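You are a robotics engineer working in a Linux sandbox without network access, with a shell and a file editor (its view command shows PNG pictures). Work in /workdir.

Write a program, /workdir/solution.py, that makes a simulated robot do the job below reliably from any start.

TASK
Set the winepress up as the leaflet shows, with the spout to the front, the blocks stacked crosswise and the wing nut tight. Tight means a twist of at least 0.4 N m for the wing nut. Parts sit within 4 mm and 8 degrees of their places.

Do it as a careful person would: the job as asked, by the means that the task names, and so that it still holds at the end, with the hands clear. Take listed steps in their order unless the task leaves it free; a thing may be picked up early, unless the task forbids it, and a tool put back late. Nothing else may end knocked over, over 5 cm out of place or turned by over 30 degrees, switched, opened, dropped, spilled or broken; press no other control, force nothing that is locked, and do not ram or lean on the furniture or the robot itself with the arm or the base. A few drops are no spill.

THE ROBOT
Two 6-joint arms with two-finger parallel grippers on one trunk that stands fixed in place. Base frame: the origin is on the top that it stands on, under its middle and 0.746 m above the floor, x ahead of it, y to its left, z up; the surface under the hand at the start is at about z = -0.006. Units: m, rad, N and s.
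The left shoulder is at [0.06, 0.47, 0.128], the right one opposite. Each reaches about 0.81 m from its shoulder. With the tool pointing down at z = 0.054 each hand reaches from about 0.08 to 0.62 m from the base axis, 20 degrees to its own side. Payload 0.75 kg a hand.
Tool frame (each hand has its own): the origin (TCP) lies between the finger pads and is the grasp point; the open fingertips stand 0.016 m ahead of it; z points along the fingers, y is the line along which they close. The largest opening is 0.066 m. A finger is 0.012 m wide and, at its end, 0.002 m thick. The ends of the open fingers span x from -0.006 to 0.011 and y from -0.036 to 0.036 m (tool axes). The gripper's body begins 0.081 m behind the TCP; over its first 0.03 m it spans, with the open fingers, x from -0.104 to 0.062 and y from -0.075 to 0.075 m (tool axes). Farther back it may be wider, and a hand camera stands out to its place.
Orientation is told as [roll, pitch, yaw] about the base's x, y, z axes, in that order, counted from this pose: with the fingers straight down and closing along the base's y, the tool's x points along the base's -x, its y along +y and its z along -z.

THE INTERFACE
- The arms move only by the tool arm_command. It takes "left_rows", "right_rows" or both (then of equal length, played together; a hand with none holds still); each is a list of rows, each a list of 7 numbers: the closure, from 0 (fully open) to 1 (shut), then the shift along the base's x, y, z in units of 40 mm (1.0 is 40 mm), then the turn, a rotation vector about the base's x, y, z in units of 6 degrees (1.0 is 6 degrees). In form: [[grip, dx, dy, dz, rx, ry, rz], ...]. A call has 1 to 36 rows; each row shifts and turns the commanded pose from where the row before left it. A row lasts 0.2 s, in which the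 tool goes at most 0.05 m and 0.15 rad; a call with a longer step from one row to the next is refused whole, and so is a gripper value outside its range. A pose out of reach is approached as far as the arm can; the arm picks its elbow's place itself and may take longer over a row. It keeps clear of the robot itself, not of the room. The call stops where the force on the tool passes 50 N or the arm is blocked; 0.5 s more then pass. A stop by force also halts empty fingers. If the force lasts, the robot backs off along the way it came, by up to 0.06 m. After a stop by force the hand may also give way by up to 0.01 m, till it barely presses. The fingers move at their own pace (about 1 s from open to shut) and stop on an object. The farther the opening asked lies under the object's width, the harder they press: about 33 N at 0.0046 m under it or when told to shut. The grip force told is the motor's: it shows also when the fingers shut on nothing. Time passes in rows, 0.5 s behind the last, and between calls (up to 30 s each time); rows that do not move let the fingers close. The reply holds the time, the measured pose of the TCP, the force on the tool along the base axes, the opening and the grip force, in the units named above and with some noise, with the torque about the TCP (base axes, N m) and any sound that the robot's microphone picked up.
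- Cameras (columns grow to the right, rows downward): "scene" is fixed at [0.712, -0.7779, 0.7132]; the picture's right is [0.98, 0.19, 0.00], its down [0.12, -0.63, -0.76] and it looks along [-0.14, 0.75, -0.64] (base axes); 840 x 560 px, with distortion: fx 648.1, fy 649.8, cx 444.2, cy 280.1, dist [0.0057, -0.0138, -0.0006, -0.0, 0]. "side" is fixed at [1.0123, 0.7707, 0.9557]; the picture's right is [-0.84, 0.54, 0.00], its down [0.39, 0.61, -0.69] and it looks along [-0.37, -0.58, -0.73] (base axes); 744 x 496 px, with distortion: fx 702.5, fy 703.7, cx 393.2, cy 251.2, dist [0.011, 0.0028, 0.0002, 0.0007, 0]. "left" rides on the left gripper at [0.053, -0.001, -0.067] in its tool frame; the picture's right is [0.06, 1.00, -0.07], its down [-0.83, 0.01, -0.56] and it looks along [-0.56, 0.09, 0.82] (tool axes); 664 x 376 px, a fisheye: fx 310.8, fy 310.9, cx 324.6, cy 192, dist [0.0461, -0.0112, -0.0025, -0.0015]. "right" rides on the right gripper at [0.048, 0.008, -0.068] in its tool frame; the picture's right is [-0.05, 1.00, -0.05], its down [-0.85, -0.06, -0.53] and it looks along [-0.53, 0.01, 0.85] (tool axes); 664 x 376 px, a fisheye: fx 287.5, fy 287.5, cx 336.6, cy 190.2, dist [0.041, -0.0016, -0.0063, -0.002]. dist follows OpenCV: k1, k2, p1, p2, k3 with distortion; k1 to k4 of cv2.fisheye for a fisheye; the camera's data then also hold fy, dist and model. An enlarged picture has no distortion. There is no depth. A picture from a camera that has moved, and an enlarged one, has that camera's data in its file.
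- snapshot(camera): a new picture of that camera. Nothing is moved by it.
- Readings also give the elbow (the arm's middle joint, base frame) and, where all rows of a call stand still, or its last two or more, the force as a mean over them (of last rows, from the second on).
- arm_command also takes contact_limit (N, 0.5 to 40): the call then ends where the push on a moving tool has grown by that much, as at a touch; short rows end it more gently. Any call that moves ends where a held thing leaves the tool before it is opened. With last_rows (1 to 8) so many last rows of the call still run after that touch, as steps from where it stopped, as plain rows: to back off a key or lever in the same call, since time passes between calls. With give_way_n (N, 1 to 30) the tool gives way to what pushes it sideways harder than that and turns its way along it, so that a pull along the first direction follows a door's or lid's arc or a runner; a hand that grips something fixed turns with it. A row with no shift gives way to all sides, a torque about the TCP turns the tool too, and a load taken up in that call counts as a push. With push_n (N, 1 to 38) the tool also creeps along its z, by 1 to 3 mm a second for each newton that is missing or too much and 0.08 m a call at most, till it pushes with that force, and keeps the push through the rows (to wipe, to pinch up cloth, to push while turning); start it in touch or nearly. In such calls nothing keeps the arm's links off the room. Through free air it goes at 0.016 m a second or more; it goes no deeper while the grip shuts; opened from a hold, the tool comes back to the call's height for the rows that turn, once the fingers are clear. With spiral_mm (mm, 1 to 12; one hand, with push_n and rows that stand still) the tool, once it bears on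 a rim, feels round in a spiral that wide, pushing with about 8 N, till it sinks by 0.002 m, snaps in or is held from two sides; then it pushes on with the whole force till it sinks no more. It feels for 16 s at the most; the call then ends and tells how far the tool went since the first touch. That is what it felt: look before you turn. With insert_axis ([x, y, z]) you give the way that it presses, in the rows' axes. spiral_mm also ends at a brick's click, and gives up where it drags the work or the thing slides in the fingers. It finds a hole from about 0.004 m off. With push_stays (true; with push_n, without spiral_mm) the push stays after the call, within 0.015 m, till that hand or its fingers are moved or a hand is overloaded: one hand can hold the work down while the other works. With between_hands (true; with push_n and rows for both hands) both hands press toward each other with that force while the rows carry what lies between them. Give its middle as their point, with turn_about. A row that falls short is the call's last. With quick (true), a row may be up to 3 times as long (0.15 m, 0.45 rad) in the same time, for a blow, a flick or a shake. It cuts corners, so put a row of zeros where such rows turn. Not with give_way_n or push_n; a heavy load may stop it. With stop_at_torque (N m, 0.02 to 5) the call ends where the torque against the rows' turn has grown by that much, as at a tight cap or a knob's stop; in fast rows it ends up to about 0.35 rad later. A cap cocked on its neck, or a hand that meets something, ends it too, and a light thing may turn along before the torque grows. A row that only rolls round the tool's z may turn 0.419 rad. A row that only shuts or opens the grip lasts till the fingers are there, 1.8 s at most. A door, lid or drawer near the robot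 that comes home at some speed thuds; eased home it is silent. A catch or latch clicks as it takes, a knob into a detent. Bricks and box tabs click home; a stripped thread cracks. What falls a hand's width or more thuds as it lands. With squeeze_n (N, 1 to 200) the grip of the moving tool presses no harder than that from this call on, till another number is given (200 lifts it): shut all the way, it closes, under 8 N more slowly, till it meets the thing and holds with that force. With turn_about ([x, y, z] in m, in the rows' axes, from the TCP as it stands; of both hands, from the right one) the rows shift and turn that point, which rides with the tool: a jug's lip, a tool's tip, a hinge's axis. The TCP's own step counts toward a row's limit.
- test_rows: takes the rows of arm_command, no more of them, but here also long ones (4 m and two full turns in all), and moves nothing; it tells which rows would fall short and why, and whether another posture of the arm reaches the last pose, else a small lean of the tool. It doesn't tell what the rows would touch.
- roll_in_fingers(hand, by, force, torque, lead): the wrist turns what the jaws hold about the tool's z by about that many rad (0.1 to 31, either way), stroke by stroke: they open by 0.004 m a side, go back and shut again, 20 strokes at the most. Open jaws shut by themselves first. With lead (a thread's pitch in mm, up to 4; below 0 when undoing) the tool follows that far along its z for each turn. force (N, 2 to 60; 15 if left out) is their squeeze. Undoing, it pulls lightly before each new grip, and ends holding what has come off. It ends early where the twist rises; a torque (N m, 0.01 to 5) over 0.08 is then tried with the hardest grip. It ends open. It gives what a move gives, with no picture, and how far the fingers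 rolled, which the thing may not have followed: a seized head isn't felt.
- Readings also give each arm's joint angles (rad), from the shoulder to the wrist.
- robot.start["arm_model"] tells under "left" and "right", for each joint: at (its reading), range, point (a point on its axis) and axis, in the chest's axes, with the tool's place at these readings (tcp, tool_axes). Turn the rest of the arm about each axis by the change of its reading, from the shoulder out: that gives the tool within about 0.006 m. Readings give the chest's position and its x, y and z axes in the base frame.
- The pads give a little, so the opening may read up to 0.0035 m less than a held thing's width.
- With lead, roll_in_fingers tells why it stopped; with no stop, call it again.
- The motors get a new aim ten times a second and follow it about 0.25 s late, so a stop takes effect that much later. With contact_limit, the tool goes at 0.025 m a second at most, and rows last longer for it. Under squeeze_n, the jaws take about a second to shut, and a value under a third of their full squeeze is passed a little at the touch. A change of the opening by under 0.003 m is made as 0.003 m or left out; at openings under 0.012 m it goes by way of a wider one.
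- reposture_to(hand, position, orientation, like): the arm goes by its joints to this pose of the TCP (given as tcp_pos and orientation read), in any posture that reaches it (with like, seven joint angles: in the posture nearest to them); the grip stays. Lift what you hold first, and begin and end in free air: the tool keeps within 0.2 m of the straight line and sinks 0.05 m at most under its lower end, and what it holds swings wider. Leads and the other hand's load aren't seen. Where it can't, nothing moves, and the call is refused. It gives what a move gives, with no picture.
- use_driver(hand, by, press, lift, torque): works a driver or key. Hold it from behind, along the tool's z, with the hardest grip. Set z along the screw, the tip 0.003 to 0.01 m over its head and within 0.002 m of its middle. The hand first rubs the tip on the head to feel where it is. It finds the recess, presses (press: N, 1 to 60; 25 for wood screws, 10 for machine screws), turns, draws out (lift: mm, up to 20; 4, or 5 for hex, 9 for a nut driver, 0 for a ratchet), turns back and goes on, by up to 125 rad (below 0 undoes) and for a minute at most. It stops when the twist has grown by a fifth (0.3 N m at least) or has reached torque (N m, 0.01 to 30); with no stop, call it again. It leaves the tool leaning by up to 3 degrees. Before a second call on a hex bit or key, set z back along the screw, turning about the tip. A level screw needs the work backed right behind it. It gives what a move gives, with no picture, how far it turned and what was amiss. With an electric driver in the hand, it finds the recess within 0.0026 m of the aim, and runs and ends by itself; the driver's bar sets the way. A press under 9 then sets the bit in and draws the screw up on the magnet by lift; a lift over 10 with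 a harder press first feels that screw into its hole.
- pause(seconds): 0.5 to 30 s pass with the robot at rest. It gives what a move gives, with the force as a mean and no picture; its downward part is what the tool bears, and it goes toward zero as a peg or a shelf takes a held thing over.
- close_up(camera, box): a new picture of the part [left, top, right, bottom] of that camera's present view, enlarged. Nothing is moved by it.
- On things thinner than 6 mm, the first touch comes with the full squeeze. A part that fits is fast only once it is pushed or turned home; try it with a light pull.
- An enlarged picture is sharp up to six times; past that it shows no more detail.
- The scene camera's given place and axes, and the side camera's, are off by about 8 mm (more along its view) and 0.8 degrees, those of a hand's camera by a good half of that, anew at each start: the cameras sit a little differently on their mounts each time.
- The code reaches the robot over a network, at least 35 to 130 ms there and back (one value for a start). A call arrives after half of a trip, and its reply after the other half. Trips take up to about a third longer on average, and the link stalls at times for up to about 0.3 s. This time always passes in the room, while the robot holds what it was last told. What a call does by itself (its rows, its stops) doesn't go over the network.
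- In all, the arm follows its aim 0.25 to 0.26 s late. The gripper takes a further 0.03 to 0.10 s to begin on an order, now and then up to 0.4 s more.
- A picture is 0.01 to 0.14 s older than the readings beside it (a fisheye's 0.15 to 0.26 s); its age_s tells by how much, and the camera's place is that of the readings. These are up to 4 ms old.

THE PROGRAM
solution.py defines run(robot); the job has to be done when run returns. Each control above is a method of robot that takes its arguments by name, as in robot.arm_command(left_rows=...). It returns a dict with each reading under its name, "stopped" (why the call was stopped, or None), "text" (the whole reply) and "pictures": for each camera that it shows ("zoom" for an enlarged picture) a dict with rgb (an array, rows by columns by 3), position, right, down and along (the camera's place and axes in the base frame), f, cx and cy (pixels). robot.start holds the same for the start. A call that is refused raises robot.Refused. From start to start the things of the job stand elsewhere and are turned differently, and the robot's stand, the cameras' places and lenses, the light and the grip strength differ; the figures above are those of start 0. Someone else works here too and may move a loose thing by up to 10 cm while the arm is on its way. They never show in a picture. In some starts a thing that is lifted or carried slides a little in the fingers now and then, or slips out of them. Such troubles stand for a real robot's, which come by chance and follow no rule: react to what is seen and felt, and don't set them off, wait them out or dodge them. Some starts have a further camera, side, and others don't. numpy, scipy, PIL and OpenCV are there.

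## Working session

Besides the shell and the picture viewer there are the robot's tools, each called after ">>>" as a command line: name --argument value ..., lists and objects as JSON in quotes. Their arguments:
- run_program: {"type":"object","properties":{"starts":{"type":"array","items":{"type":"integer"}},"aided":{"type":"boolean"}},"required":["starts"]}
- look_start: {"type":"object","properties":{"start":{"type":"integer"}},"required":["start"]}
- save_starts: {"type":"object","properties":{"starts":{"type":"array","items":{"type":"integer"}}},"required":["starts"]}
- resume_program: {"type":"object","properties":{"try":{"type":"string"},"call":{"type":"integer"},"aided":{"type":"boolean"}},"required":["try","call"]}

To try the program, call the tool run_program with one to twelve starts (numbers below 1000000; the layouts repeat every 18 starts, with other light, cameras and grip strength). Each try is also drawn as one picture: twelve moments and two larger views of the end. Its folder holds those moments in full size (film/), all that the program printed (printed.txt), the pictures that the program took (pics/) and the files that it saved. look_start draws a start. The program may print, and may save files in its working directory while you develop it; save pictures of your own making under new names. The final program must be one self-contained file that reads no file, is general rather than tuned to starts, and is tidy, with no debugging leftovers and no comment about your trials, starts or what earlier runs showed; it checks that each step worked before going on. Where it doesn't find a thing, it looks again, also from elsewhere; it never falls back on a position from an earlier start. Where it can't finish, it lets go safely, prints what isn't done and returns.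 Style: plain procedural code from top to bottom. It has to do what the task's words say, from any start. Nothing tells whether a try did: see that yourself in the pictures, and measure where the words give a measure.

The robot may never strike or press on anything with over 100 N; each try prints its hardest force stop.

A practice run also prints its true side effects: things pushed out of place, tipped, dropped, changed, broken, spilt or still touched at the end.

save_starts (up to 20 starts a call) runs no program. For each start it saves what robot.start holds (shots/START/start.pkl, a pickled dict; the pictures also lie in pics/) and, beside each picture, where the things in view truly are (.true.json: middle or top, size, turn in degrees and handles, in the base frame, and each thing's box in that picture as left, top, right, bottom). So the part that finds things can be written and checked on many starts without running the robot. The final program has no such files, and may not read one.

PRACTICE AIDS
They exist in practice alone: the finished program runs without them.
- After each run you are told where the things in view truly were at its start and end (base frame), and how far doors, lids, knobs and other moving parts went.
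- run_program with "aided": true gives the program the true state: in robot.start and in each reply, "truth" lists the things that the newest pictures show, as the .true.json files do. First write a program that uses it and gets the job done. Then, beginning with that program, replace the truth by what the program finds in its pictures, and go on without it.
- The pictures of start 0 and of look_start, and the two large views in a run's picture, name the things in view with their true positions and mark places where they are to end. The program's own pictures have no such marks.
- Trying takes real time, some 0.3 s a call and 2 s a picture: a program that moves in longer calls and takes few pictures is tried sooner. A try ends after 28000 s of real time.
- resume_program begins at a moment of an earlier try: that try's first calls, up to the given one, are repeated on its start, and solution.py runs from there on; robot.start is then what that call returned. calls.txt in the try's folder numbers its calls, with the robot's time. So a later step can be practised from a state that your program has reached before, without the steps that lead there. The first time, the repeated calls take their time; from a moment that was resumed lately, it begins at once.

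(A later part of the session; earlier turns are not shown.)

```bash
cd /workdir && n=$(grep -n "did not close" runs/053_start89/log.txt | head -1 | cut -d: -f1); sed -n "$((n-22)),$((n+32))p" runs/053_start89/log.txt | cut -c1-230; grep -n "SURVEY" runs/053_start89/log.txt | cut -c1-250
```

```text
c203 t351   look right f-righ:60 stand:67 pan:67 basket:66 block3:70 block4:75 f-left:54 moon2:54 | moon 2 true [ 0.7  0.5 97.6] y-0 t0 err [-0.2 -0.2 -0.2] y0 t0
c203 t351  sinks True 2.0
c204 t354   glide left [-0.6 -0.6  1.4 -0.2 -0.2 -0. ]
c204 t354  let_go
c207 t360   glide left [-0.1 -2.  -3.6  0.1  0.1 -0. ]
c210 t360   look left f-left:77 f+left:73 stand:78 pan:78 basket:63 moon1:62 moon2:61 block2:81 block3:70 block4:73 nut:64 | moon 2 true [ 0.8 -0.5 94.6] y-0 t0 err [-0.4  0.1 -0.5] y0 t0
c210 t360   look right f-righ:60 stand:71 pan:71 basket:69 moon2:63 block3:72 block4:69 f-left:81 | moon 2 true [ 0.8 -0.5 94.6] y-0 t0 err [-0.4  0.1 -0.5] y0 t0
c210 t360   look scene stand:78 pan:73 basket:76 moon2:70 f-left:73 f+left:75 | moon 2 true [ 0.8 -0.5 94.6] y-0 t0 err [-0.4  0.1 -0.6] y0 t0
c210 t360 TURN basket 0.0
c210 t360 SITS True moon 2 [-0.4 -0.4 -0.2  0.1 -0.2  0.1] | moon 2 true [ 0.8 -0.5 94.6] y-0 t0 err [-0.4  0.1 -0.6] y0 t0
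c210 t360 PLAN 7.1 right moon 1 [328.   -0.5 260. ]
c212 t368   travel left [-0.7  2.4 19.4 -1.9  1.3  0.3]
c213 t368   look left f-left:77 f+left:73 stand:61 pan:58 basket:61 moon1:50 moon2:56 block2:73 block3:67 block4:78 nut:48 | moon 2 true [ 0.8 -0.5 94.6] y-0 t0 err [-0.4  0.1 -0.6] y0 t0
c213 t368 PICK moon 1 right at [ 659.3 -391.7    6.7] grip [ 24.8 -21.8  23.8] tilt 48 wall 707
c214 t375   travel right [-3.9  0.7 -8.7 -1.4  1.5 -0.3]
c215 t375   look right f-righ:80 f+righ:74 moon1:65 | moon 1 true [387.1 267.1   0.6] y-67 t0 err [ 0.4  0.6 -1.3] y0 t0
c217 t379   glide right [-1.8  1.5 -2.5 -0.4  0.5 -0.1]
c218 t380   glide right [-0.7 -0.6  0.8  0.   0.  -0.3]
c219 t380   look right f-righ:73 f+righ:71 moon1:66 | moon 1 true [387.1 267.1   0.6] y-67 t0 err [ 0.3  0.7 -1.3] y0 t0
c220 t382   glide right [-1.7 -1.6  0.5 -0.6  0.1  0.4]
c221 t384   glide right [ 0.8 -0.7  0.9  0.3 -0.3  0. ]
c222 t385   shut right 0.0173
c222 t385 PRINT Mishap: the fingers did not close on the moon.
c222 t385 RECOVER
c224 t390   glide right [ 0.9 -0.9 -4.1  0.4  0.1 -0.4]
c225 t393   travel left [-0.1 -2.3 -5.   0.9  0.2 -0. ]
c227 t396   travel left [-0.   0.   5.6 -0.4  0.2 -0. ]
c229 t401   travel right [ 3.6  4.6  3.6  0.3  0.8 -1.2]
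c232 t406   travel right [-0.5 -2.7  4.   0.8 -0.2 -0.1]
c236 t393   look left f-left:70 f+left:84 stand:65 pan:50 basket:65 moon2:63 block1:70 block2:75 block3:61 block4:64 plate:67 
c236 t396   look left f-left:74 f+left:84 stand:63 pan:63 basket:53 moon2:60 block1:83 block2:78 block3:65 block4:64 plate:80 
c236 t402   look right f-righ:79 f+righ:75 stand:63 pan:53 basket:57 moon2:61 block1:67 block2:54 block3:37 block4:48 plate:36 nut:66 
c236 t406   look right f-righ:78 f+righ:84 stand:68 pan:68 basket:39 moon2:58 
c236 t406 SURVEY missing [] s 0.993/0.993 [-1. -7. -0.] front -1 wall 764
c239 t406   look left f-left:76 f+left:83 stand:64 pan:64 basket:51 moon2:60 block1:83 block2:77 block3:65 block4:61 plate:80 | moon 1 true [387.8 268.4   0.6] y-69 t0 err [ 0.6 -0.  -1. ] y0 t0
c239 t406   look right f+righ:83 stand:69 pan:65 basket:69 moon1:62 moon2:61 block1:50 | moon 1 true [387.8 268.4   0.6] y-69 t0 err [ 0.5 -0.  -0.9] y0 t0
c239 t406   look scene stand:79 pan:72 basket:79 moon2:68 block2:90 block3:81 nut:73 f-left:72 | moon 1 true [387.8 268.4   0.6] y-69 t0 err [ 0.6 -0.1 -0.9] y0 t0
c239 t406 TURN basket 0.0
c239 t406 MISPLACED [] pa(0,1 y1) ba(2,1 y-0) mo(1,-1 y-0)
c239 t406 STEP moon
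c239 t406 PLAN 9.9 right moon 1 [ 577.6 -300.6    7.3]
c240 t423   travel left [-0.1  0.7 -4.  -0.1  0.3 -0.2]
c241 t423   look left f-left:78 f+left:75 stand:62 pan:58 basket:62 moon1:59 moon2:54 block2:75 block3:65 block4:78 nut:55 | moon 1 true [387.8 268.4   0.6] y-69 t0 err [ 0.4 -0.1 -0.9] y0 t0
c241 t423 PICK moon 1 right at [ 660.7 -392.2    6.9] grip [24.8 10.9 23.8] tilt 25 wall 778
c242 t428   travel right [-3.5 -4.8 -7.7 -0.7  1.4 -0.1]
c243 t428   look right f-righ:83 f+righ:80 moon1:67 | moon 1 true [387.8 268.4   0.6] y-69 t0 err [ 0.2  0.1 -0.8] y1 t0
c245 t432   glide right [-0.9  0.4 -5.5 -0.2  0.4  0.1]
c246 t433   glide right [ 1.3  0.4  0.1 -0.1 -0.2  0. ]
c247 t433   look right f-righ:72 f+righ:80 moon1:72 | moon 1 true [387.8 268.4   0.6] y-69 t0 err [ 0.1  0.3 -0.8] y1 t0
c248 t435   glide right [-1.1  1.1 -0.1  0.1 -0.3  0.1]
c249 t437   glide right [ 0.1  0.1 -0.3 -0.1 -0.  -0.3]
c250 t438   shut right 0.0154
c251 t440   glide right [ 3.9  0.9  3.6  0.2 -0.4 -0.1]
c251 t440  mass 0.034
c252 t440   look right f-righ:60 f+righ:73 moon1:31 | moon 1 true [386.9 274.5  30.6] y-71 t11 err [ 0.4 -1.7 -2.1] y2 t0
13:c18 t54 SURVEY missing [] s 0.989/0.993 [-5. -7.  2.] front 119 wall 258
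45:c47 t108 SURVEY missing [] s 0.991/0.993 [-3. -8.  2.] front 119 wall 336
54:c55 t120 SURVEY missing [] s 0.991/0.993 [-3. -8.  1.] front -1 wall 350
265:c236 t406 SURVEY missing [] s 0.993/0.993 [-1. -7. -0.] front -1 wall 764
```

```bash
cd /workdir && cat src/f_plan.py
```

```text
# ---------------------------------------------------------------- choosing grips

WIDTHS = {"pan": [0.003], "basket": [0.004], "moon": [0.014], "block": [0.02], "plate": [0.0282], "nut": [0.03, 0.0093], "stand": [0.0116]}
SEAT = {"pan": 0.034, "basket": 0.038, "moon": 0.095, "lower": 0.125, "upper": 0.145, "plate": 0.165, "nut": 0.1975}
TILTS = np.array([-30, -15, 0, 15, 27, 37, 45, 52, 61]) * DEG
MEETING_POINT = np.array([0.35, 0, 0.26])


def pinches(what):
    """Where a kind of thing can be pinched: (x, y, z) in mm, the azimuth along the pinched faces in degrees, and a cost."""
    around = range(0, 360, 15)
    if what == "pan":
        return [(*swept((75.5, 15.5), np.array([a * DEG]))[0], a + side, 0) for a in around if abs(a - 270) > 20 for side in (90, -90)]
    if what == "basket":
        return [(*swept((51.4, 68), np.array([a * DEG]))[0], a + side, 0) for a in around if 20 < a % 180 < 160 for side in (90, -90)]
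    if what == "moon":
        return [(25, y, 24, a, (y / 35) ** 2) for y in (-22, -11, 0, 11, 22) for a in (90, -90)]
    if what == "block":
        return [(x, 0, 11.5, a, (x / 50) ** 2) for x in (-32, -22, -11, 0, 11, 22, 32) for a in (0, 180)]
    if what in ("plate", "stand"):
        return [(0, 0, 18 if what == "plate" else 50, a, 0) for a in around]
    hub = [(0, 0, 13, a + side, (a / 35) ** 2) for a in (-30, -15, 0, 15, 30) for side in (0, 180)]
    return hub + [(x, 0, 25, a, 1.5) for x in (-35, 35) for a in (0, 180)]


def grips(name, lean=0.0):
    """All grips as tool poses in the thing's axes, leaning sideways by so much, and their costs."""
    table = np.array(pinches(kind(name)))
    pinch = frame(table[:, :3] * scale() / 1000) @ about(Z, table[:, 3] * DEG) @ about(X, lean)
    poses = pinch[:, None] @ pointing(0, TILTS) @ frame(-PAD)
    return poses.reshape(-1, 4, 4), (table[:, 4:] + ((TILTS - 0.4) / 1.0) ** 2).ravel()


def opening_for(name):
    """Wide enough to pass a thing, but for a half moon in the basket no wider than the rim allows."""
    return max(WIDTHS[kind(name)]) * scale() + (0.0075 if name in MOONS and from_spindle(name) < 0.04 else 0.012)


def holding(hand, pose):
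    """The tool's pose that gives the held part this pose."""
    return pose @ inverse(state["belief"][held(hand)])


def hover_height(name, goal):
    """How far over its place, given in the stand's axes, a part is lined up."""
    if kind(name) == "moon":
        return 0.027
    return SPINDLE_TOP * scale() - goal[2, 3] + 0.007 if norm(goal[:2, 3]) < 0.008 else 0.012


def backed_off(pose):
    """From where a hand looks at its grip before it takes it, and where it goes after letting go."""
    return raised(pose, 0.025) @ frame(Z * -0.045)


def poised(pose):
    """From where a hand has its last look, just short of its grip."""
    return raised(pose, 0.016) @ frame(Z * -0.01)


def overload(joints, mass):
    """A cost that grows as lifting this mass takes the shoulder to the end of its strength."""
    upper, fore, pose = links("left", joints)
    elbow, wrist, tcp = [norm((at - upper)[..., :2, 3]) for at in (fore, fore @ frame(X * FOREARM), pose)]
    return np.fmax((7 * elbow + 15 * wrist + (4 + 11.8 * mass) * tcp - 15) / 0.4, 0) ** 2


def strains(poses, rise, mass, spare):
    """The strain for each hand at tool poses and on the way up from them."""
    ways, result = (poses, backed_off(poses), *[raised(poses, height) for height in np.arange(rise, 0, -0.07)]), []
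    for hand in HANDS:
        joints = [joints_for(hand, way) for way in ways]
        result.append(strain(np.array(joints), spare * (1 + mass)).max(0) + overload(joints[0], mass))
    return np.stack(result, -2)


def on_own_side(poses, spare):
    """For each hand, whether at these tool poses it leaves the other side of the meeting point free."""
    result = []
    for hand, side in zip(HANDS, (1, -1)):
        centres, radii = body(hand, joints_for(hand, poses), 0.04)
        result.append(np.minimum((side * centres[..., 1] - radii).min(-1), side * (poses @ frame(PAD))[..., 1, 3]) > 0.017 * spare)
    return np.stack(result, -2)


def grip_crowding(name, pose, hand, tools, rise, tree):
    """The crowding of tool poses by the other things, on the way in and up too, and by the gripped thing at its pose."""
    ways = [tools, *np.linspace(poised(tools), backed_off(tools), 3), *[raised(tools, height) for height in np.arange(rise, 0, -0.05)]]
    ways = joints_for(hand, np.array(ways))
    by_others = np.max([crowding(hand, way, opening_for(name), tree) for way in ways], 0)
    total = by_others + 0.5 * crowding(hand, ways[0], opening_for(name), cKDTree(apply(pose, skin(name))))
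    return total + np.clip(total - 1, 0, 3)


def level_poses(name, spots):
    """Upright poses of a part over each of these spots, turned every way."""
    return (frame(spots)[:, None] @ about(Z, np.arange(0, 360, 30) * DEG) @ frame(-skin(name).mean(0) * [1, 1, 0])).reshape(-1, 4, 4)


def free_poses(name, tree):
    """Poses on the board at which a part can be put down to be gripped anew."""
    grid = np.array([(x, y, 0) for x in np.linspace(-0.33, 0.33, 13) for y in (-0.11, -0.04, 0.04, 0.11)])
    spots = np.vstack([apply(place("board"), grid), [*middle_of(name)[:2], place("board")[2, 3]]])
    poses = level_poses(name, spots[over_board(spots, 0.04) & (tree.query(spots + 0.01 * Z)[0] > 0.03)])
    return poses[np.isinf(tree.query(apply(poses, skin(name)[:150]), distance_upper_bound=0.015)[0]).all(1)]


def likeness(poses, pose):
    return np.exp(-(((poses - pose) / [0.4, 0.4, 0.4, 0.03]) ** 2).sum((-1, -2)))


def cheapest_way(costs, starts, arrived, aloft):
    """The (pose, hand, grip) of each taking and leaving on the cheapest way, and the cost of going on from each taking."""
    onward = np.where(arrived[:, None], 0, np.full(costs.shape[:2], np.inf))
    for _ in range(3):
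        leaving = (costs + (costs + onward[..., None]).min(0)).min(2)
        leaving = np.where(aloft[:, None], leaving[:, ::-1], leaving.min(1, keepdims=True))
        onward[~starts & ~arrived] = leaving[~starts & ~arrived]
    ahead = costs + onward[..., None]
    total, stops = costs + ahead.min(0), []
    at = total[starts].min((1, 2)).argmin()
    while total[at].min() < 25 and not arrived[at]:
        hand = 1 - stops[-1][1] if stops and aloft[at] else total[at].min(1).argmin()
        grip = total[at, hand].argmin()
        stops += [(at, hand, grip), (ahead[:, hand, grip].argmin(), hand, grip)]
        at = stops[-1][0]
    return stops, total


def plan(name, goals, regrips):
    """The first leg of the cheapest way to bring a part to one of its goals, which are given in the stand's axes.

    Gives the cost, the hand, the grip, the pose to bring the part to, and the goal if that pose is one. With regrips,
    it may be put down or passed to the other hand. Crowding is dear to work out, so it is added along the best way only.
    """
    holder, tree, (level, grip_costs) = carrier(name), obstacles(name), grips(name)
    leans = np.array([0, -10, 10, -20, 20] if kind(name) in ("moon", "block") and not holder else [0]) * DEG
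    groups = [[place(name)] * len(leans), [place("stand") @ goal for goal in goals]]
    groups += [level_poses(name, [MEETING_POINT]), free_poses(name, tree)] if regrips else []
    poses, group = np.concatenate(groups), np.repeat(range(len(groups)), [len(members) for members in groups])
    starts, arrived, aloft = group == 0, group == 1, (group == 2) | (group == 0) & bool(holder)
    tools, spare = poses[:, None] @ level, np.ones((len(level), 1))
    tools[starts] = [place(name) @ grips(name, lean)[0] for lean in leans]
    if holder:
        tools[:, 0], grip_costs[0], spare[0] = holding(holder, poses), 0, 0.4
    rise, mass = max(hover_height(name, goals[0]), 0.025), state["mass"][kind(name)]
    costs = strains(tools, 0, mass, spare)
    costs[arrived] = strains(tools[arrived], rise, mass, spare)
    costs[aloft] += np.where(on_own_side(tools[aloft], spare[:, 0]), 0, np.inf)
    costs[starts] += (leans[:, None, None] / 0.25) ** 2
    costs += np.choose(group, [0, 0, 0.8, 1.3 + 1.5 * norm(poses[:, :2, 3] - poses[0, :2, 3])])[:, None, None] + grip_costs / 2
    stale, checked = np.zeros(costs.shape), np.zeros(costs.shape, bool)
    for hand, pose, grip in state["tried"]:
        stale[:, HANDS.index(hand)] += 1.5 * likeness(poses, pose)[:, None] * likeness(tools, pose @ grip)
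    costs += np.minimum(stale, 8)
    if holder:
        kept = 0, HANDS.index(holder), 0
        costs[kept[:2] if norm(middle_of(name) - skin(name).mean(0) * Z - MEETING_POINT) < 0.02 else 0] = np.inf
        costs[kept], checked[kept] = 0, True
    while True:
        stops, total = cheapest_way(costs, starts, arrived, aloft)
        if not stops:
            return np.inf, None, None, None, None
        if all(checked[stop] for stop in stops):
            (at, hand, grip), to = stops[0], stops[1][0]
            return total[stops[0]], HANDS[hand], inverse(poses[at]) @ tools[at, grip], poses[to], goals[to - len(leans)] if arrived[to] else None
        for at, hand, grip in [stop for stop in stops if not checked[stop]]:
            likely = np.argsort(np.where(checked[at, hand], np.inf, total[at, hand]))[:12]
            batch = np.unique([grip, *likely[np.isfinite(total[at, hand, likely]) & ~checked[at, hand, likely]]])
            costs[at, hand, batch] += grip_crowding(name, poses[at], HANDS[hand], tools[at, batch], rise if arrived[at] else 0.025, tree)
            checked[at, hand, batch] = True


def best_plan(name, goals):
    direct = plan(name, goals, False)
    return direct if direct[0] < 2.6 else plan(name, goals, True)


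def places(step):
    """The places that the leaflet shows for a step, in the stand's axes: for each one, the poses that are alike.

    The blocks are set a degree short of theirs, since the tightening nut turns them along.
    """
    def poses(x, y, *turns, short=0):
        return [about(Z, short) @ frame(np.array([x, y, SEAT[step]]) * scale()) @ about(Z, degrees * DEG) for degrees in turns]
    if step == "pan":
        return [poses(0, 0, 0)]
    if step == "basket":
        return [poses(0, 0, 0, 180)]
    if step == "moon":
        return [poses(0, 0, 0), poses(0, 0, 180)]
    if step == "lower":
        return [poses(0, y, 0, 180, short=DEG) for y in (0.022, -0.022)]
    if step == "upper":
        return [poses(x, 0, 90, 270, short=DEG) for x in (0.022, -0.022)]
    return [poses(0, 0, *range(0, 360, 15))]
```

```bash
cd /workdir && cat > tmp/gaps.py <<'EOF'
import glob,re,collections,numpy as np
W={"pan":3,"basket":4,"moon":14,"block":20,"plate":28.2,"nut":30}
allv=collections.defaultdict(list)
for f in sorted(glob.glob('runs/0[345]*/log.txt')):
    cur=None; d=collections.defaultdict(list); s=1
    for l in open(f):
        m=re.search(r'SURVEY missing.* s [\d.]+/([\d.]+)',l)
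        if m: s=float(m[1])
        m=re.search(r'PICK (\w+)',l)
        if m: cur=m[1]
        m=re.search(r'shut (\w+) ([-\d.]+)',l)
        if m and cur:
            w=W[cur]*s
            if cur=='nut' and float(m[2])<.018: w=9.3*s; cur='wing'
            d[m[1]].append((cur,float(m[2])*1e3-w)); allv[cur].append(float(m[2])*1e3-w); cur=None
    if f[5:8] in('050','053','046','047','048','049'): print(f[5:-8],' | '.join(h[0]+': '+' '.join(f'{k[:2]}{v:.1f}' for k,v in d[h]) for h in sorted(d)))
for k,v in allv.items(): print(k,len(v),np.percentile(v,[0,1,5,25,50,75,95,99,100]).round(1))
EOF
python3 tmp/gaps.py; grep -n "finger_gap" src/*.py | cut -c1-200
```

```text
046_start1803 l: ba0.2 bl-1.3 bl-1.3 bl-1.3 bl-1.3 pl0.1 | r: pa-0.4 pa-0.6 pa-0.4 mo-1.2 mo-1.2 bl-1.3 nu-0.6
046_start1804 l: ba-0.1 mo-1.3 mo-1.3 bl-1.3 bl-1.3 bl-1.3 bl-1.3 bl-1.3 bl-1.3 pl-0.3 | r: pa0.3 mo-1.3 mo-1.3 mo-1.3 bl-1.3 nu-1.6
046_start1805 l: ba0.1 mo-1.1 bl-1.2 bl-1.2 bl-1.2 bl-1.2 bl-1.2 bl-1.2 pl0.0 pl-1.7 | r: pa1.1 mo-0.4 mo-1.1 mo-1.1 nu-2.0
046_start1819 l: pa1.0 ba0.4 mo-1.3 bl-1.0 bl-1.3 bl-1.0 bl-1.3 bl-1.3 pl-1.4 | r: pa-0.0 mo-1.3 mo-1.3 mo-1.3 nu-0.7
046_start1848 l: ba-0.6 ba0.2 mo-1.4 mo-1.4 bl-1.1 bl-1.1 bl-1.1 bl-1.1 pl-1.8 | r: pa-0.1 ba1.4 mo-1.4 mo-1.4 bl-1.1 bl-1.1 nu-0.7
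046_start1923 l: pa1.2 ba-0.2 mo-1.0 mo-1.0 bl-1.1 bl-1.1 bl-1.1 bl-1.1 bl-1.1 pl0.4 | r: pa-0.9 mo-1.0 mo-1.0 wi0.1
047_start1804 l: ba-0.3 mo-1.3 mo-1.3 bl-1.3 bl-1.3 bl-1.3 bl-1.3 bl-1.3 bl-1.3 bl-1.3 bl-1.3 bl-1.1 bl-1.3 bl-1.3 pl0.2 | r: pa0.3 mo-1.3 mo-1.3 mo-1.3 bl-1.1 bl-1.3 bl-1.3 bl-1.3 nu-1.6
047_start1819 l: pa1.0 ba0.4 mo-1.3 bl-1.0 bl-1.3 bl-1.0 bl-1.0 pl-1.4 pl-1.8 bl-1.3 bl-1.0 pl-1.4 pl0.0 | r: pa0.4 mo-1.3 mo-1.3 mo-1.3 nu-0.7 nu-0.7 bl-1.3 bl-1.0 bl-1.3 nu-0.7
047_start1848 l: ba-1.4 ba0.2 mo-1.4 mo-1.4 bl-1.1 bl-1.1 bl-1.1 bl-1.1 pl-1.8 bl-1.1 bl-1.1 bl-1.1 bl-1.1 bl-1.1 | r: pa-0.1 mo-1.4 mo-1.4 bl-1.1 pl-1.8 bl-1.1 bl-1.1 pl-1.8 nu-0.7
047_start65 l: ba-0.1 mo-1.3 mo-1.3 bl-1.1 bl-1.1 bl-1.1 bl-1.1 pl-0.8 pl-0.8 bl-1.1 bl-1.1 bl-1.1 bl-1.1 pl-0.8 | r: pa0.2 mo3.2 mo-0.4 mo-1.3 nu-1.7 nu-0.7 bl-1.1 nu-0.7
047_start68 l: ba0.7 bl-1.3 bl-1.3 bl-1.3 bl-1.3 bl-1.3 bl-1.3 bl-1.3 bl-1.3 bl-1.3 pl-1.5 | r: pa-0.2 mo-1.3 mo-1.3 bl-1.0 bl-1.3 bl-1.0 bl-1.3 bl-1.3 nu-2.0
047_start73 l: pa0.9 ba-0.1 mo-1.3 mo-1.3 bl-1.1 bl-1.1 bl-1.1 bl-1.1 pl-1.4 pl-1.4 bl-1.1 bl-1.1 bl-1.1 bl-1.1 bl-1.1 pl-1.4 | r: pa-0.1 mo-1.3 mo-1.3 bl-1.1 bl-1.1 bl-1.1 bl-1.1 bl-1.1 nu-0.8
048_start1819 
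049_start1819 
050_start100 l: pa-0.7 ba0.7 mo-1.1 bl-1.1 bl-1.1 bl-1.1 bl-1.1 pl-0.7 | r: pa-0.7 mo2.5 mo-1.2 mo-0.9 mo-1.1 nu-0.5
050_start102 l: ba-0.0 mo-1.2 mo-1.2 bl-1.1 bl-1.1 bl-1.1 bl-1.1 bl-1.1 bl-1.1 bl-1.1 pl-1.8 | r: pa-0.5 ba1.0 mo-1.2 mo-1.2 bl-1.1 nu-1.8 nu-1.8
050_start103 l: pa0.0 ba0.9 bl-0.9 bl-1.2 bl-1.2 bl-1.2 bl-1.2 pl0.2 | r: pa-0.7 mo-1.1 mo-0.8 bl-1.2 wi0.2
050_start105 l: pa-0.4 ba-0.3 ba-0.3 mo-1.0 mo-1.0 mo-1.0 bl-1.1 bl-1.1 bl-1.1 bl-1.1 bl-1.1 pl0.2 | r: pa-0.7 mo-1.0 mo-1.0 wi0.3
050_start106 l: bl-1.2 ba1.5 bl-1.2 bl-1.2 bl-1.2 bl-1.2 bl-1.2 bl-1.2 bl-1.2 bl-1.2 pl-1.5 | r: pa-0.6 ba0.4 mo-1.2 mo-1.2 bl-1.2 bl-1.2 nu-1.0
050_start108 l: ba0.2 bl-1.2 bl-1.1 | r: pa1.1 mo-1.2 mo-1.2
050_start98 l: ba1.0 mo-1.2 bl-1.2 bl-1.2 bl-1.2 bl-1.2 bl-1.2 pl-0.0 | r: pa0.7 mo-1.2 mo-0.6 nu-1.9
050_start99 l: ba1.6 bl-1.2 bl-1.2 bl-1.2 bl-1.2 bl-0.9 pl-0.4 | r: pa-0.6 mo-0.1 mo-1.1 bl-1.2 bl-1.2 nu-0.8
053_start107 l: ba-0.7 mo-1.0 mo-1.3 bl-1.4 bl-1.4 bl-1.4 bl-1.4 pl-1.0 | r: pa-0.8 mo-1.0 mo-1.3 mo-1.3 nu-1.7
053_start109 l: pa1.3 ba0.3 mo-1.2 bl-1.2 bl-1.2 bl-1.2 bl-1.2 pl-1.3 | r: pa0.3 mo-1.2 mo-1.2 mo-1.2 bl-1.2 nu-0.9
053_start110 l: ba0.2 mo-1.1 bl-1.4 bl-1.4 bl-1.4 bl-1.4 pl-1.6 | r: pa0.0 mo-1.1 mo-1.1 mo-1.1 bl-1.4 nu-1.9
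053_start89 l: ba-0.5 mo-1.2 mo-1.2 bl-1.3 bl-1.3 bl-1.3 bl-1.3 pl-1.0 | r: pa-0.6 mo0.4 mo3.4 mo1.5 mo-1.2 bl-1.3 nu-2.0
pan 67 [-0.9 -0.9 -0.8 -0.4  0.1  0.7  1.2  1.3  1.3]
basket 54 [-1.4 -1.1 -0.6 -0.2  0.2  0.7  1.4  1.5  1.6]
moon 173 [-13.6  -1.4  -1.4  -1.3  -1.2  -1.1  -0.4   2.7   3.4]
block 307 [-20.  -18.9  -1.3  -1.3  -1.2  -1.1  -1.1  -1.   -0.8]
plate 56 [-1.8 -1.8 -1.8 -1.5 -0.8  0.   0.2  0.4  0.4]
nut 49 [-2.3 -2.3 -2.2 -1.9 -1.6 -0.7 -0.5 -0.1  0.1]
wing 19 [-9.1 -7.5 -1.1 -0.1  0.1  0.2  0.3  0.3  0.3]
src/b_shapes.py:207:        return tool(hand) @ frame(Y * reading(hand, "finger_gap") / (2 if "+" in name else -2))
src/c_vision.py:72:    arms = [body(hand, read_joints(hand), reading(hand, "finger_gap")) for hand in HANDS if hand != camera]
src/e_motion.py:211:            free = sum(np.sqrt(np.maximum(least_room(hand, path[usable], reading(hand, "finger_gap"), tree), 0)) for path in paths)
src/e_motion.py:224:    free_at_ends = least_room(hand, ends, reading(hand, "finger_gap"), tree)
src/e_motion.py:233:        free = least_room(hand, path, reading(hand, "finger_gap"), tree)
src/g_skills.py:125:    gap = reading(hand, "finger_gap")
src/g_skills.py:205:    if crowding(hand, joints, reading(hand, "finger_gap"), obstacles(held(hand))).max() > 10:
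src/z_run.py:97:            open_to(hand, reading(hand, "finger_gap") + 0.012)
```

```bash
cd /workdir && cat src/e_motion.py
```

```text
# ---------------------------------------------------------------- moving an arm

STIFFNESS = np.array([200, 137, 310, 80, 130, 40])
TORQUE_NOISE = np.array([0.8, 0.8, 0.5, 0.1, 0.1, 0.1])
PAD = np.array([0.003, 0, 0.009])
FULL_OPENING = 0.066


def send(hand, steps):
    """Plays shifts and turns with the present closure. One that is too long for a row is split up."""
    rows = []
    for step in steps:
        count = int(max(norm(step[:3]) / 0.046, norm(step[3:]) / 0.14)) + 1
        rows += [[state["closure"][hand], *map(float, step / count / np.repeat([0.04, 6 * DEG], 3))]] * count
    for first in range(0, len(rows), 36):
        note(state["robot"].arm_command(**{f"{hand}_rows": rows[first:first + 36]}))
        if state["reply"]["stopped"]:
            raise Trouble(f"the {hand} arm stopped: {state['reply']['stopped']}")


def open_to(hand, opening):
    closure = float(np.clip(1 - opening / FULL_OPENING, 0, 1))
    if abs(closure - state["closure"][hand]) > 0.02:
        state["closure"][hand] = closure
        send(hand, np.zeros((3, 6)))


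def weight(hand):
    """Force and torque about the TCP from what the hand holds."""
    name = held(hand)
    if name is None:
        return np.zeros(6)
    force = -9.81 * state["mass"][kind(name)] * Z
    return np.r_[force, np.cross(place(name)[:3, 3] - tool(hand)[:3, 3], force)]


def torque_bounds(hand, joints):
    """The motor torques at which the joints begin to turn backward and forward."""
    pose, lifting = links(hand, joints)[2], -jacobian(hand, joints).T @ weight(hand)
    reach = norm((apply(pose, -HAND_LENGTH * Z) - SHOULDER[hand])[:2])
    middle = np.array([0, 0.34 - 2.7 * reach, -0.2, 0, 0, 0]) + lifting
    width = np.array([0.45, 0.45 + 5.3 * reach, 1.7, 0.1, 0.35, 0.08]) + 0.2 * np.abs(lifting)
    return np.array([middle - width, middle + width])


def motor_torques(hand):
    """What the motors spend now. The robot tells the part that goes into friction as a force at the wrist."""
    force = np.array(state["reply"].get(f"{hand}_mean force", reading(hand, "ft_force")))
    torque = reading(hand, "torque") - np.cross(HAND_LENGTH * read_pose(hand)[:3, 2], force - weight(hand)[:3])
    return -jacobian(hand, read_joints(hand)).T @ np.r_[force, torque]


def check_reach(hand, within):
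    if not np.all(within):
        raise Trouble(f"out of the {hand} arm's reach")


def drive(hand, path):
    """Follows joint angles, a row each. The aim leads every joint by what it takes to overcome its friction."""
    check_reach(hand, np.isfinite(path))
    last, torque = read_joints(hand), motor_torques(hand)
    surprise = torque - (state["aim"].get(hand, last) - last) * STIFFNESS
    lead, senses = torque - 0.65 * np.clip(surprise, -TORQUE_NOISE, TORQUE_NOISE), np.zeros(6)
    aims = [last + lead / STIFFNESS]
    for joints in path:
        backward, forward = torque_bounds(hand, joints)
        moving = np.abs(joints - last) > 0.0012
        senses = np.where(moving, np.sign(joints - last), senses)
        lead = np.select([senses < 0, senses > 0], [backward, forward], np.clip(lead, backward, forward))
        if len(aims) == 1:
            aims.append(last + lead / STIFFNESS)
        last = np.where(moving, joints, last)
        aims.append(joints + lead / STIFFNESS)
    state["aim"][hand] = aims[-1]
    poses = links(hand, np.array(aims + aims[-1:] * 2))[2]
    send(hand, [difference(b, a) for a, b in zip(poses, poses[1:])])


def weigh(hand):
    """Learns the mass of a part from the torque with which the shoulder has just lifted it."""
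    what, lever = kind(held(hand)), norm((place(held(hand))[:3, 3] - SHOULDER[hand])[:2])
    more = (torque_bounds(hand, read_joints(hand))[0] - motor_torques(hand))[1] / (11.8 * lever)
    state["mass"][what] = np.clip(state["mass"][what] + more / (1 + (0.2 / MASS[what]) ** 2), 0.5 * MASS[what], 1.4 * MASS[what])


def glide(hand, pose, stride=0.012):
    """Goes to a pose so that the tool, or the part that it holds, moves in a straight line."""
    pivot = state["belief"].get(held(hand), frame())
    step = difference(pose @ pivot, tool(hand) @ pivot)
    count = int(max(norm(step[:3]) / stride, norm(step[3:]) / (5 * stride))) + 1
    path = joints_for(hand, nudged(tool(hand) @ pivot, step * np.arange(1, count + 1)[:, None] / count) @ inverse(pivot))
    within = np.isfinite(strain(path, spare=0))
    check_reach(hand, within[within.argmax():].all() and np.abs(np.diff([read_joints(hand), *path], axis=0)).max() < 0.7)
    drive(hand, path)


def settle(hand, pose, level=0.0009, height=0.0015):
    """Glides to a pose and corrects a few times, until the readings are within these bounds of it."""
    for count in range(5):
        miss = difference(pose, tool(hand))
        if norm(miss[:2]) < level and abs(miss[2]) < height and norm(miss[3:]) < 0.012:
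            return
        if count > 1 and norm(miss[:3]) > 0.011:
            raise Trouble(f"something is in the {hand} hand's way")
        glide(hand, pose)


# ---------------------------------------------------------------- keeping clear

LOWEST = np.array([-2.5, -1.2, 0.8, -2.9, 0.12, -2.95])
HIGHEST = np.array([2.5, 1.19, 2.8, 2.9, 1.97, 2.95])
BERTH = 0.03
TIP_POINTS = SHAPES["finger+"]["points"][SHAPES["finger+"]["sharp"]]


def strain(joints, spare=1.0):
    """A cost that grows toward the joints' limits, the stretched elbow and the straight wrist, and is infinite at them."""
    room = np.minimum(joints - LOWEST, HIGHEST - joints) - spare * np.array([0.1, 0.03, 0.13, 0.15, 0.12, 0.15])
    cost = (np.maximum(1 - room / [0.3, 0.15, 0.25, 0.8, 0.25, 0.5], 0) ** 2) @ [1, 1, 2, 1, 1, 1]
    return np.where((room > 0).all(-1), cost, np.inf)


def skin(name):
    return SHAPES[kind(name)]["skin"] * factors(name)


def middle_of(name):
    return apply(place(name), skin(name).mean(0))


def from_spindle(name):
    return norm((middle_of(name) - place("stand")[:3, 3])[:2])


def obstacles(*without):
    return cKDTree(np.vstack([-Z] + [apply(place(name), skin(name)) for name in known(THINGS[1:]) if name not in without]))


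def over_board(points, border=0.0):
    return (np.abs(apply(inverse(place("board")), points)[..., :2]) < factors("board")[:2] * BOARD_SIZE / 2 - border).all(-1)


def clearance(points, tree, horizon):
    ground = place("board")[2, 3] - 0.0115 * ~over_board(points, -0.005) if known(["board"]) else 0.02
    return np.minimum(tree.query(points, distance_upper_bound=horizon)[0], points[..., 2] - ground)


def room(hand, joints, opening, tree, horizon, load=np.zeros((0, 3))):
    """For each posture, how far the points of the fingertips and the load, and the arm's balls, are from other things."""
    centres, radii = body(hand, joints, opening)
    tips = TIP_POINTS + Y * opening / 2
    balls = np.zeros(centres.shape[:2])
    for group in (radii < 0.02, radii >= 0.02):
        balls[:, group] = clearance(centres[:, group], tree, 1.45 * radii[group].max() + horizon) - radii[group]
    return clearance(apply(tool(hand, joints), np.concatenate([tips, tips * [1, -1, 1], load])), tree, horizon), balls, radii


def crowding(hand, joints, opening, tree):
    """For each posture a cost that is 0 with room to spare and passes 1 about where the arm touches something."""
    tips, balls, radii = room(hand, joints, opening, tree, 0.004)
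    return 0.5 * (np.maximum(1 - tips / 0.004, 0) ** 2).sum(1) + 2 * (np.maximum(1 - balls / (0.45 * radii), 0) ** 2).sum(1)


def least_room(hand, joints, opening, tree):
    name = held(hand)
    load = apply(state["belief"][name], skin(name)[:400]) if name else np.zeros((0, 3))
    return np.hstack(room(hand, joints, opening, tree, BERTH, load)[:2]).min(1, initial=BERTH)


def arms_apart(hand, joints, other_joints):
    """The least distance between one arm in any of these postures and the other arm."""
    (mine, my_radii), (its, its_radii) = body(hand, joints, FULL_OPENING), body(other(hand), other_joints, FULL_OPENING)
    return np.nanmin(norm(mine[:, :, None] - its) - my_radii[:, None] - its_radii, initial=1.0)


def lifted(hand, pose, height):
    """The pose raised, and drawn toward the shoulder as far as it takes to keep the wrist within reach."""
    wrist = apply(pose, -HAND_LENGTH * Z) - SHOULDER[hand]
    reach = max(norm(wrist), 0.555)
    excess = max(norm(wrist[:2]) - np.sqrt(max(reach ** 2 - (wrist[2] + height) ** 2, 0.02)), 0)
    return frame(-excess * unit(wrist * [1, 1, 0])) @ raised(pose, height)


def eased(hand, pose):
    """The pose tilted outward by a few degrees if that keeps the elbow from stretching."""
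    angles = np.arange(0, 11, 2) * DEG
    poses = nudged(pose, angles[:, None] * np.r_[0, 0, 0, unit(np.cross(pose[:3, 3] - SHOULDER[hand], Z))])
    return poses[(strain(joints_for(hand, poses), 0.2) + 25 * angles).argmin()]


def route(hand, corners, stride):
    """Joint angles through these corners, in steps that move the tool by about a stride."""
    check_reach(hand, np.isfinite(corners))
    path = []
    for start, end in zip(corners, corners[1:]):
        poses = links(hand, np.linspace(start, end, 6))[2]
        steps = np.array([difference(b, a) for a, b in zip(poses, poses[1:])])
        count = int(np.ceil(max(norm(steps[:, :3]).sum(), norm(steps[:, 3:]).sum() / 4, np.abs(end - start).max() / 5) / stride - 0.05))
        path += list(np.linspace(start, end, count + 1)[1:])
    return np.array(path or [corners[-1]])


def exits(hand, joints, tree):
    """Ways out from a posture as lists of postures: upward by some heights, also after a step into the roomiest direction."""
    pose, firsts, ways = tool(hand, joints), [[joints]], []
    for step in ((0.035, 0.035), (0.05, 0.01), (0.085, 0.01)):
        steps = swept(step, np.arange(12) * np.pi / 6 + heading(pose))
        paths = [joints_for(hand, frame(steps * part) @ pose) for part in (0.25, 0.5, 0.75, 1)]
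        usable = np.isfinite(strain(np.array(paths), spare=0)).all(0)
        if usable.any():
            free = sum(np.sqrt(np.maximum(least_room(hand, path[usable], reading(hand, "finger_gap"), tree), 0)) for path in paths)
            firsts.append([joints, paths[-1][usable][(free - 0.003 * strain(paths[-1][usable], spare=0)).argmax()]])
    for first in firsts:
        ups = [joints_for(hand, lifted(hand, tool(hand, first[-1]), height)) for height in (0.04, 0.1, 0.16, 0.22, 0.28)]
        ways += [first] + [first + [up] for up in ups if np.isfinite(strain(up, spare=0))]
    return ways


def travel(hand, pose):
    """Goes to a pose by a short way that keeps the arm and its load clear."""
    start, end, tree = read_joints(hand), joints_for(hand, pose), obstacles(held(hand))
    check_reach(hand, np.isfinite(strain(end, spare=0)))
    ends = np.array([start, end])
    free_at_ends = least_room(hand, ends, reading(hand, "finger_gap"), tree)

    def length(way):
        return norm(np.diff(tool(hand, np.array(way))[:, :3, 3], axis=0)).sum()

    def risk(way):
        path = route(hand, way, 0.012)
        from_ends = norm(tool(hand, path)[:, None, :3, 3] - tool(hand, ends)[:, :3, 3])
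        wanted = (free_at_ends + from_ends / 3).min(1, initial=BERTH)
        free = least_room(hand, path, reading(hand, "finger_gap"), tree)
        blocked = (free < np.minimum(wanted - 0.006, 0.004)).any() or arms_apart(hand, path[2::3], read_joints(other(hand))) < 0.025
        return np.inf if blocked else (np.maximum(wanted - free, 0) ** 3).sum() / 0.02 ** 3

    outs, ins = [[(risk(way), way) for way in exits(hand, joints, tree)] for joints in ends]
    ways = [(a + b + length(out + back[::-1]), out, back) for a, out in outs for b, back in ins]
    best = (np.inf, None)
    for least, out, back in sorted(ways, key=lambda way: way[0]):
        if least < best[0]:
            best = min(best, (least + risk([out[-1], back[-1]]), out + back[::-1]), key=lambda way: way[0])
    if best[1] is None:
        raise Trouble(f"no free way for the {hand} arm")
    drive(hand, route(hand, best[1], 0.018 if held(hand) else 0.028))
```

```bash
cd /workdir && cat > tmp/gaps2.py <<'EOF'
import glob,re,numpy as np
for f in sorted(glob.glob('runs/0[345]*/log.txt')):
    L=open(f).read().split('\n')
    for i,l in enumerate(L):
        m=re.search(r'PICK (moon|block).* tilt (\d+)',l)
        if m and int(m[2]) not in (30,15,0,27,37,45,52,61):
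            j=next((j for j in range(i,min(i+40,len(L))) if 'shut' in L[j]),None)
            if j is None: continue
            out=[]
            for x in L[j+1:j+14]:
                if 'PRINT' in x: out.append(x.split('PRINT')[1][:45]); break
                if 'JUMP' in x: out.append('J')
                k=re.search(r'true .*? y-?\d+ t(\d+) err (\[.*\]) y(-?\d+) t(\d+)',x)
                if k: last=f"t{k[1]}/{k[4]} {k[2]}"; out.append(f"t{k[1]}/{k[4]}")
                if 'PLAN' in x: out.append(last); break
            print(f[5:-8],m[1],m[2],L[j].split()[-1],*out)
EOF
python3 tmp/gaps2.py | cut -c1-170; python3 -c "
import numpy as np
for l in (10,20): print(l,[round(np.degrees(np.arccos(np.cos(np.radians(t))*np.cos(np.radians(l))))) for t in (-30,-15,0,15,27,37,45,52,61)])"
```

```text
030_start56 moon 53 0.0121 t10/0 J t10/10 t10/10 [ 0.8 -0.  -1.2]
030_start57 moon 46 0.013 t7/2 J t7/7 t7/7 [-2.2  0.3  0.4]
030_start59 moon 29 0.0129 t10/4 J t10/10 t10/10 [ 0.7 -2.3  0. ]
038_start63 moon 38 0.0126 t10/1 J t10/10 t10/10 [-1.   1.6 -0.9]
038_start67 moon 53 0.0126 t7/3 J t7/7 t7/7 [ 2.6 -0.3 -0.5]
038_start67 moon 53 0.0129 t9/5 J t9/9 t9/9 [2.6 1.8 0.6]
038_start67 block 29 0.0185 t8/1 t8/1 [-2.3  1.1  0.5]
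039_start64 moon 20 0.0137 t19/1 J t19/14 t19/14 [2.1 2.5 1.1]
039_start65 moon 29 0.0125 t11/1 J t11/11 t11/11 [ 2.1 -1.5 -0.6]
039_start71 moon 53 0.0127 t0/0 t0/0 [-1.1  2.7 -1. ]
039_start71 moon 48 0.0155 t20/1 J t20/20 t20/20 [-1.2  2.9  0.1]
046_start1805 moon 29 0.0132 t10/1 J t10/10 t10/10 [ 0.9 -2.5 -0.6]
047_start65 moon 48 0.017  Mishap: the fingers did not close on the moo
047_start65 moon 18 0.0134 t9/3 J t9/10 t9/10 [ 1.1 -0.7 -0. ]
050_start100 moon 20 0.0163 t21/0 t21/0 t21/0 t21/14 J t21/22 t21/21 t21/21 t21/21 [-0.5 -2.6  1. ]
050_start103 moon 53 0.0124 t9/5 J t9/9 t9/9 [-2.7 -1.2 -0.1]
050_start103 moon 53 0.0127 t9/6 J t9/9 t9/9 [-2.8 -1.2  0. ]
050_start103 block 29 0.0184 t7/1 J t7/7 t7/7 [ 0.7 -0.3 -0.4]
050_start98 moon 29 0.0131 t9/1 J t9/9 t9/9 [-2.1  0.6 -0.8]
050_start99 moon 29 0.0135 t10/4 J t10/10 t10/10 [-0.6 -0.1  0.2]
053_start107 moon 53 0.0129 t10/1 J t10/10 t10/10 [ 0.6  0.6 -0.2]
053_start107 moon 48 0.0126 t21/1 t21/1 t21/1 t21/13 J t21/22 t21/22 t21/21 t21/21 [-0.2  1.5 -0.6]
053_start110 moon 46 0.0122 t10/0 J t10/10 t10/10 [ 0.1 -0.1 -0.6]
053_start89 moon 53 0.0143 t6/5 t6/5 [ 0.9 -0.4 -0.3]
053_start89 moon 48 0.0173  Mishap: the fingers did not close on the moo
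053_start89 moon 25 0.0154 t11/0 J t11/11 t11/11 [ 0.5  0.6 -0.2]
10 [31, 18, 10, 18, 29, 38, 46, 53, 61]
20 [36, 25, 20, 25, 33, 41, 48, 55, 63]
```

```bash
cd /workdir && grep -n -A9 "^def nudged\|^def hand_over\|^def loosen\|^def about\|^def frame" src/*.py | cut -d- -f3- | cut -c1-170; cat dev/ed.py
```

```text
src/a_geometry.py:24:def frame(place=(0, 0, 0), axes=np.eye(3)):
    place, axes = np.asarray(place, float), np.asarray(axes)
    pose = np.zeros(np.broadcast_shapes(place.shape[:-1], axes.shape[:-2]) + (4, 4))
    pose[..., :3, :3], pose[..., :3, 3], pose[..., 3, 3] = axes, place, 1
    return pose


src/a_geometry.py:31:def about(axis, angle):
    """The turn about a unit axis as a pose, for one angle or for many."""
    (x, y, z), angle = axis, np.asarray(angle)[..., None, None]
    cross = np.array([[0, -z, y, 0], [z, 0, -x, 0], [-y, x, 0, 0], [0, 0, 0, 0]])
    return np.eye(4) + np.sin(angle) * cross + (1 - np.cos(angle)) * (cross @ cross)


def inverse(pose):
    return np.linalg.inv(pose)


src/a_geometry.py:46:def nudged(pose, step):
    """The pose shifted, and turned about its own origin, by six numbers in its parent's axes."""
    return frame(pose[..., :3, 3] + step[..., :3], turn(step[..., 3:]) @ pose[..., :3, :3])


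def difference(pose, origin):
    return np.r_[pose[:3, 3] - origin[:3, 3], Rotation.from_matrix(pose[:3, :3] @ origin[:3, :3].T).as_rotvec()]


def raised(pose, height):

src/b_shapes.py:233:def loosen(names, spread, pivot=None):
    """Allows that these things have moved together by about so much."""
    motion = twist(place(names[0])[:3, 3] if pivot is None else pivot) * spread
    root = np.zeros((len(state["doubt"]), 6))
    for name in names:
        root[entry(name)] = np.linalg.solve(influence(name)[:, entry(name)], motion)
    state["doubt"] = state["doubt"] + root @ root.T


src/b_shapes.py:242:def hand_over(name, hand):
    """From now on the thing moves with this hand, or with none."""
    pose, before = place(name), influence(name)
    state["holder"][name] = hand
    state["belief"][name] = inverse(tool(hand)) @ pose if hand else pose
    after, change = influence(name), np.eye(len(state["doubt"]))
    change[entry(name)] += np.linalg.solve(after[:, entry(name)], before - after)
    state["doubt"] = change @ state["doubt"] @ change.T


import re,glob
def _find(pred):
    hits=[p for p in sorted(glob.glob('/workdir/src/*.py')) if pred(open(p).read())]
    assert len(hits)==1,hits
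    return hits[0],open(hits[0]).read()
def sub(a,b):
    try: p,s=_find(lambda s:a in s)
    except AssertionError as e: raise SystemExit(f'NOT UNIQUE {e}: {a}')
    assert s.count(a)==1,a
    open(p,'w').write(s.replace(a,b))
def redef(name,new):
    pat=re.compile(r'^def %s\(.*?\n\n\n|^def %s\(.*\Z'%(name,name),re.S|re.M)
    p,s=_find(lambda s:pat.search(s)); open(p,'w').write(pat.sub(lambda m:new.strip('\n')+'\n\n\n' if new else '',s,1))
```

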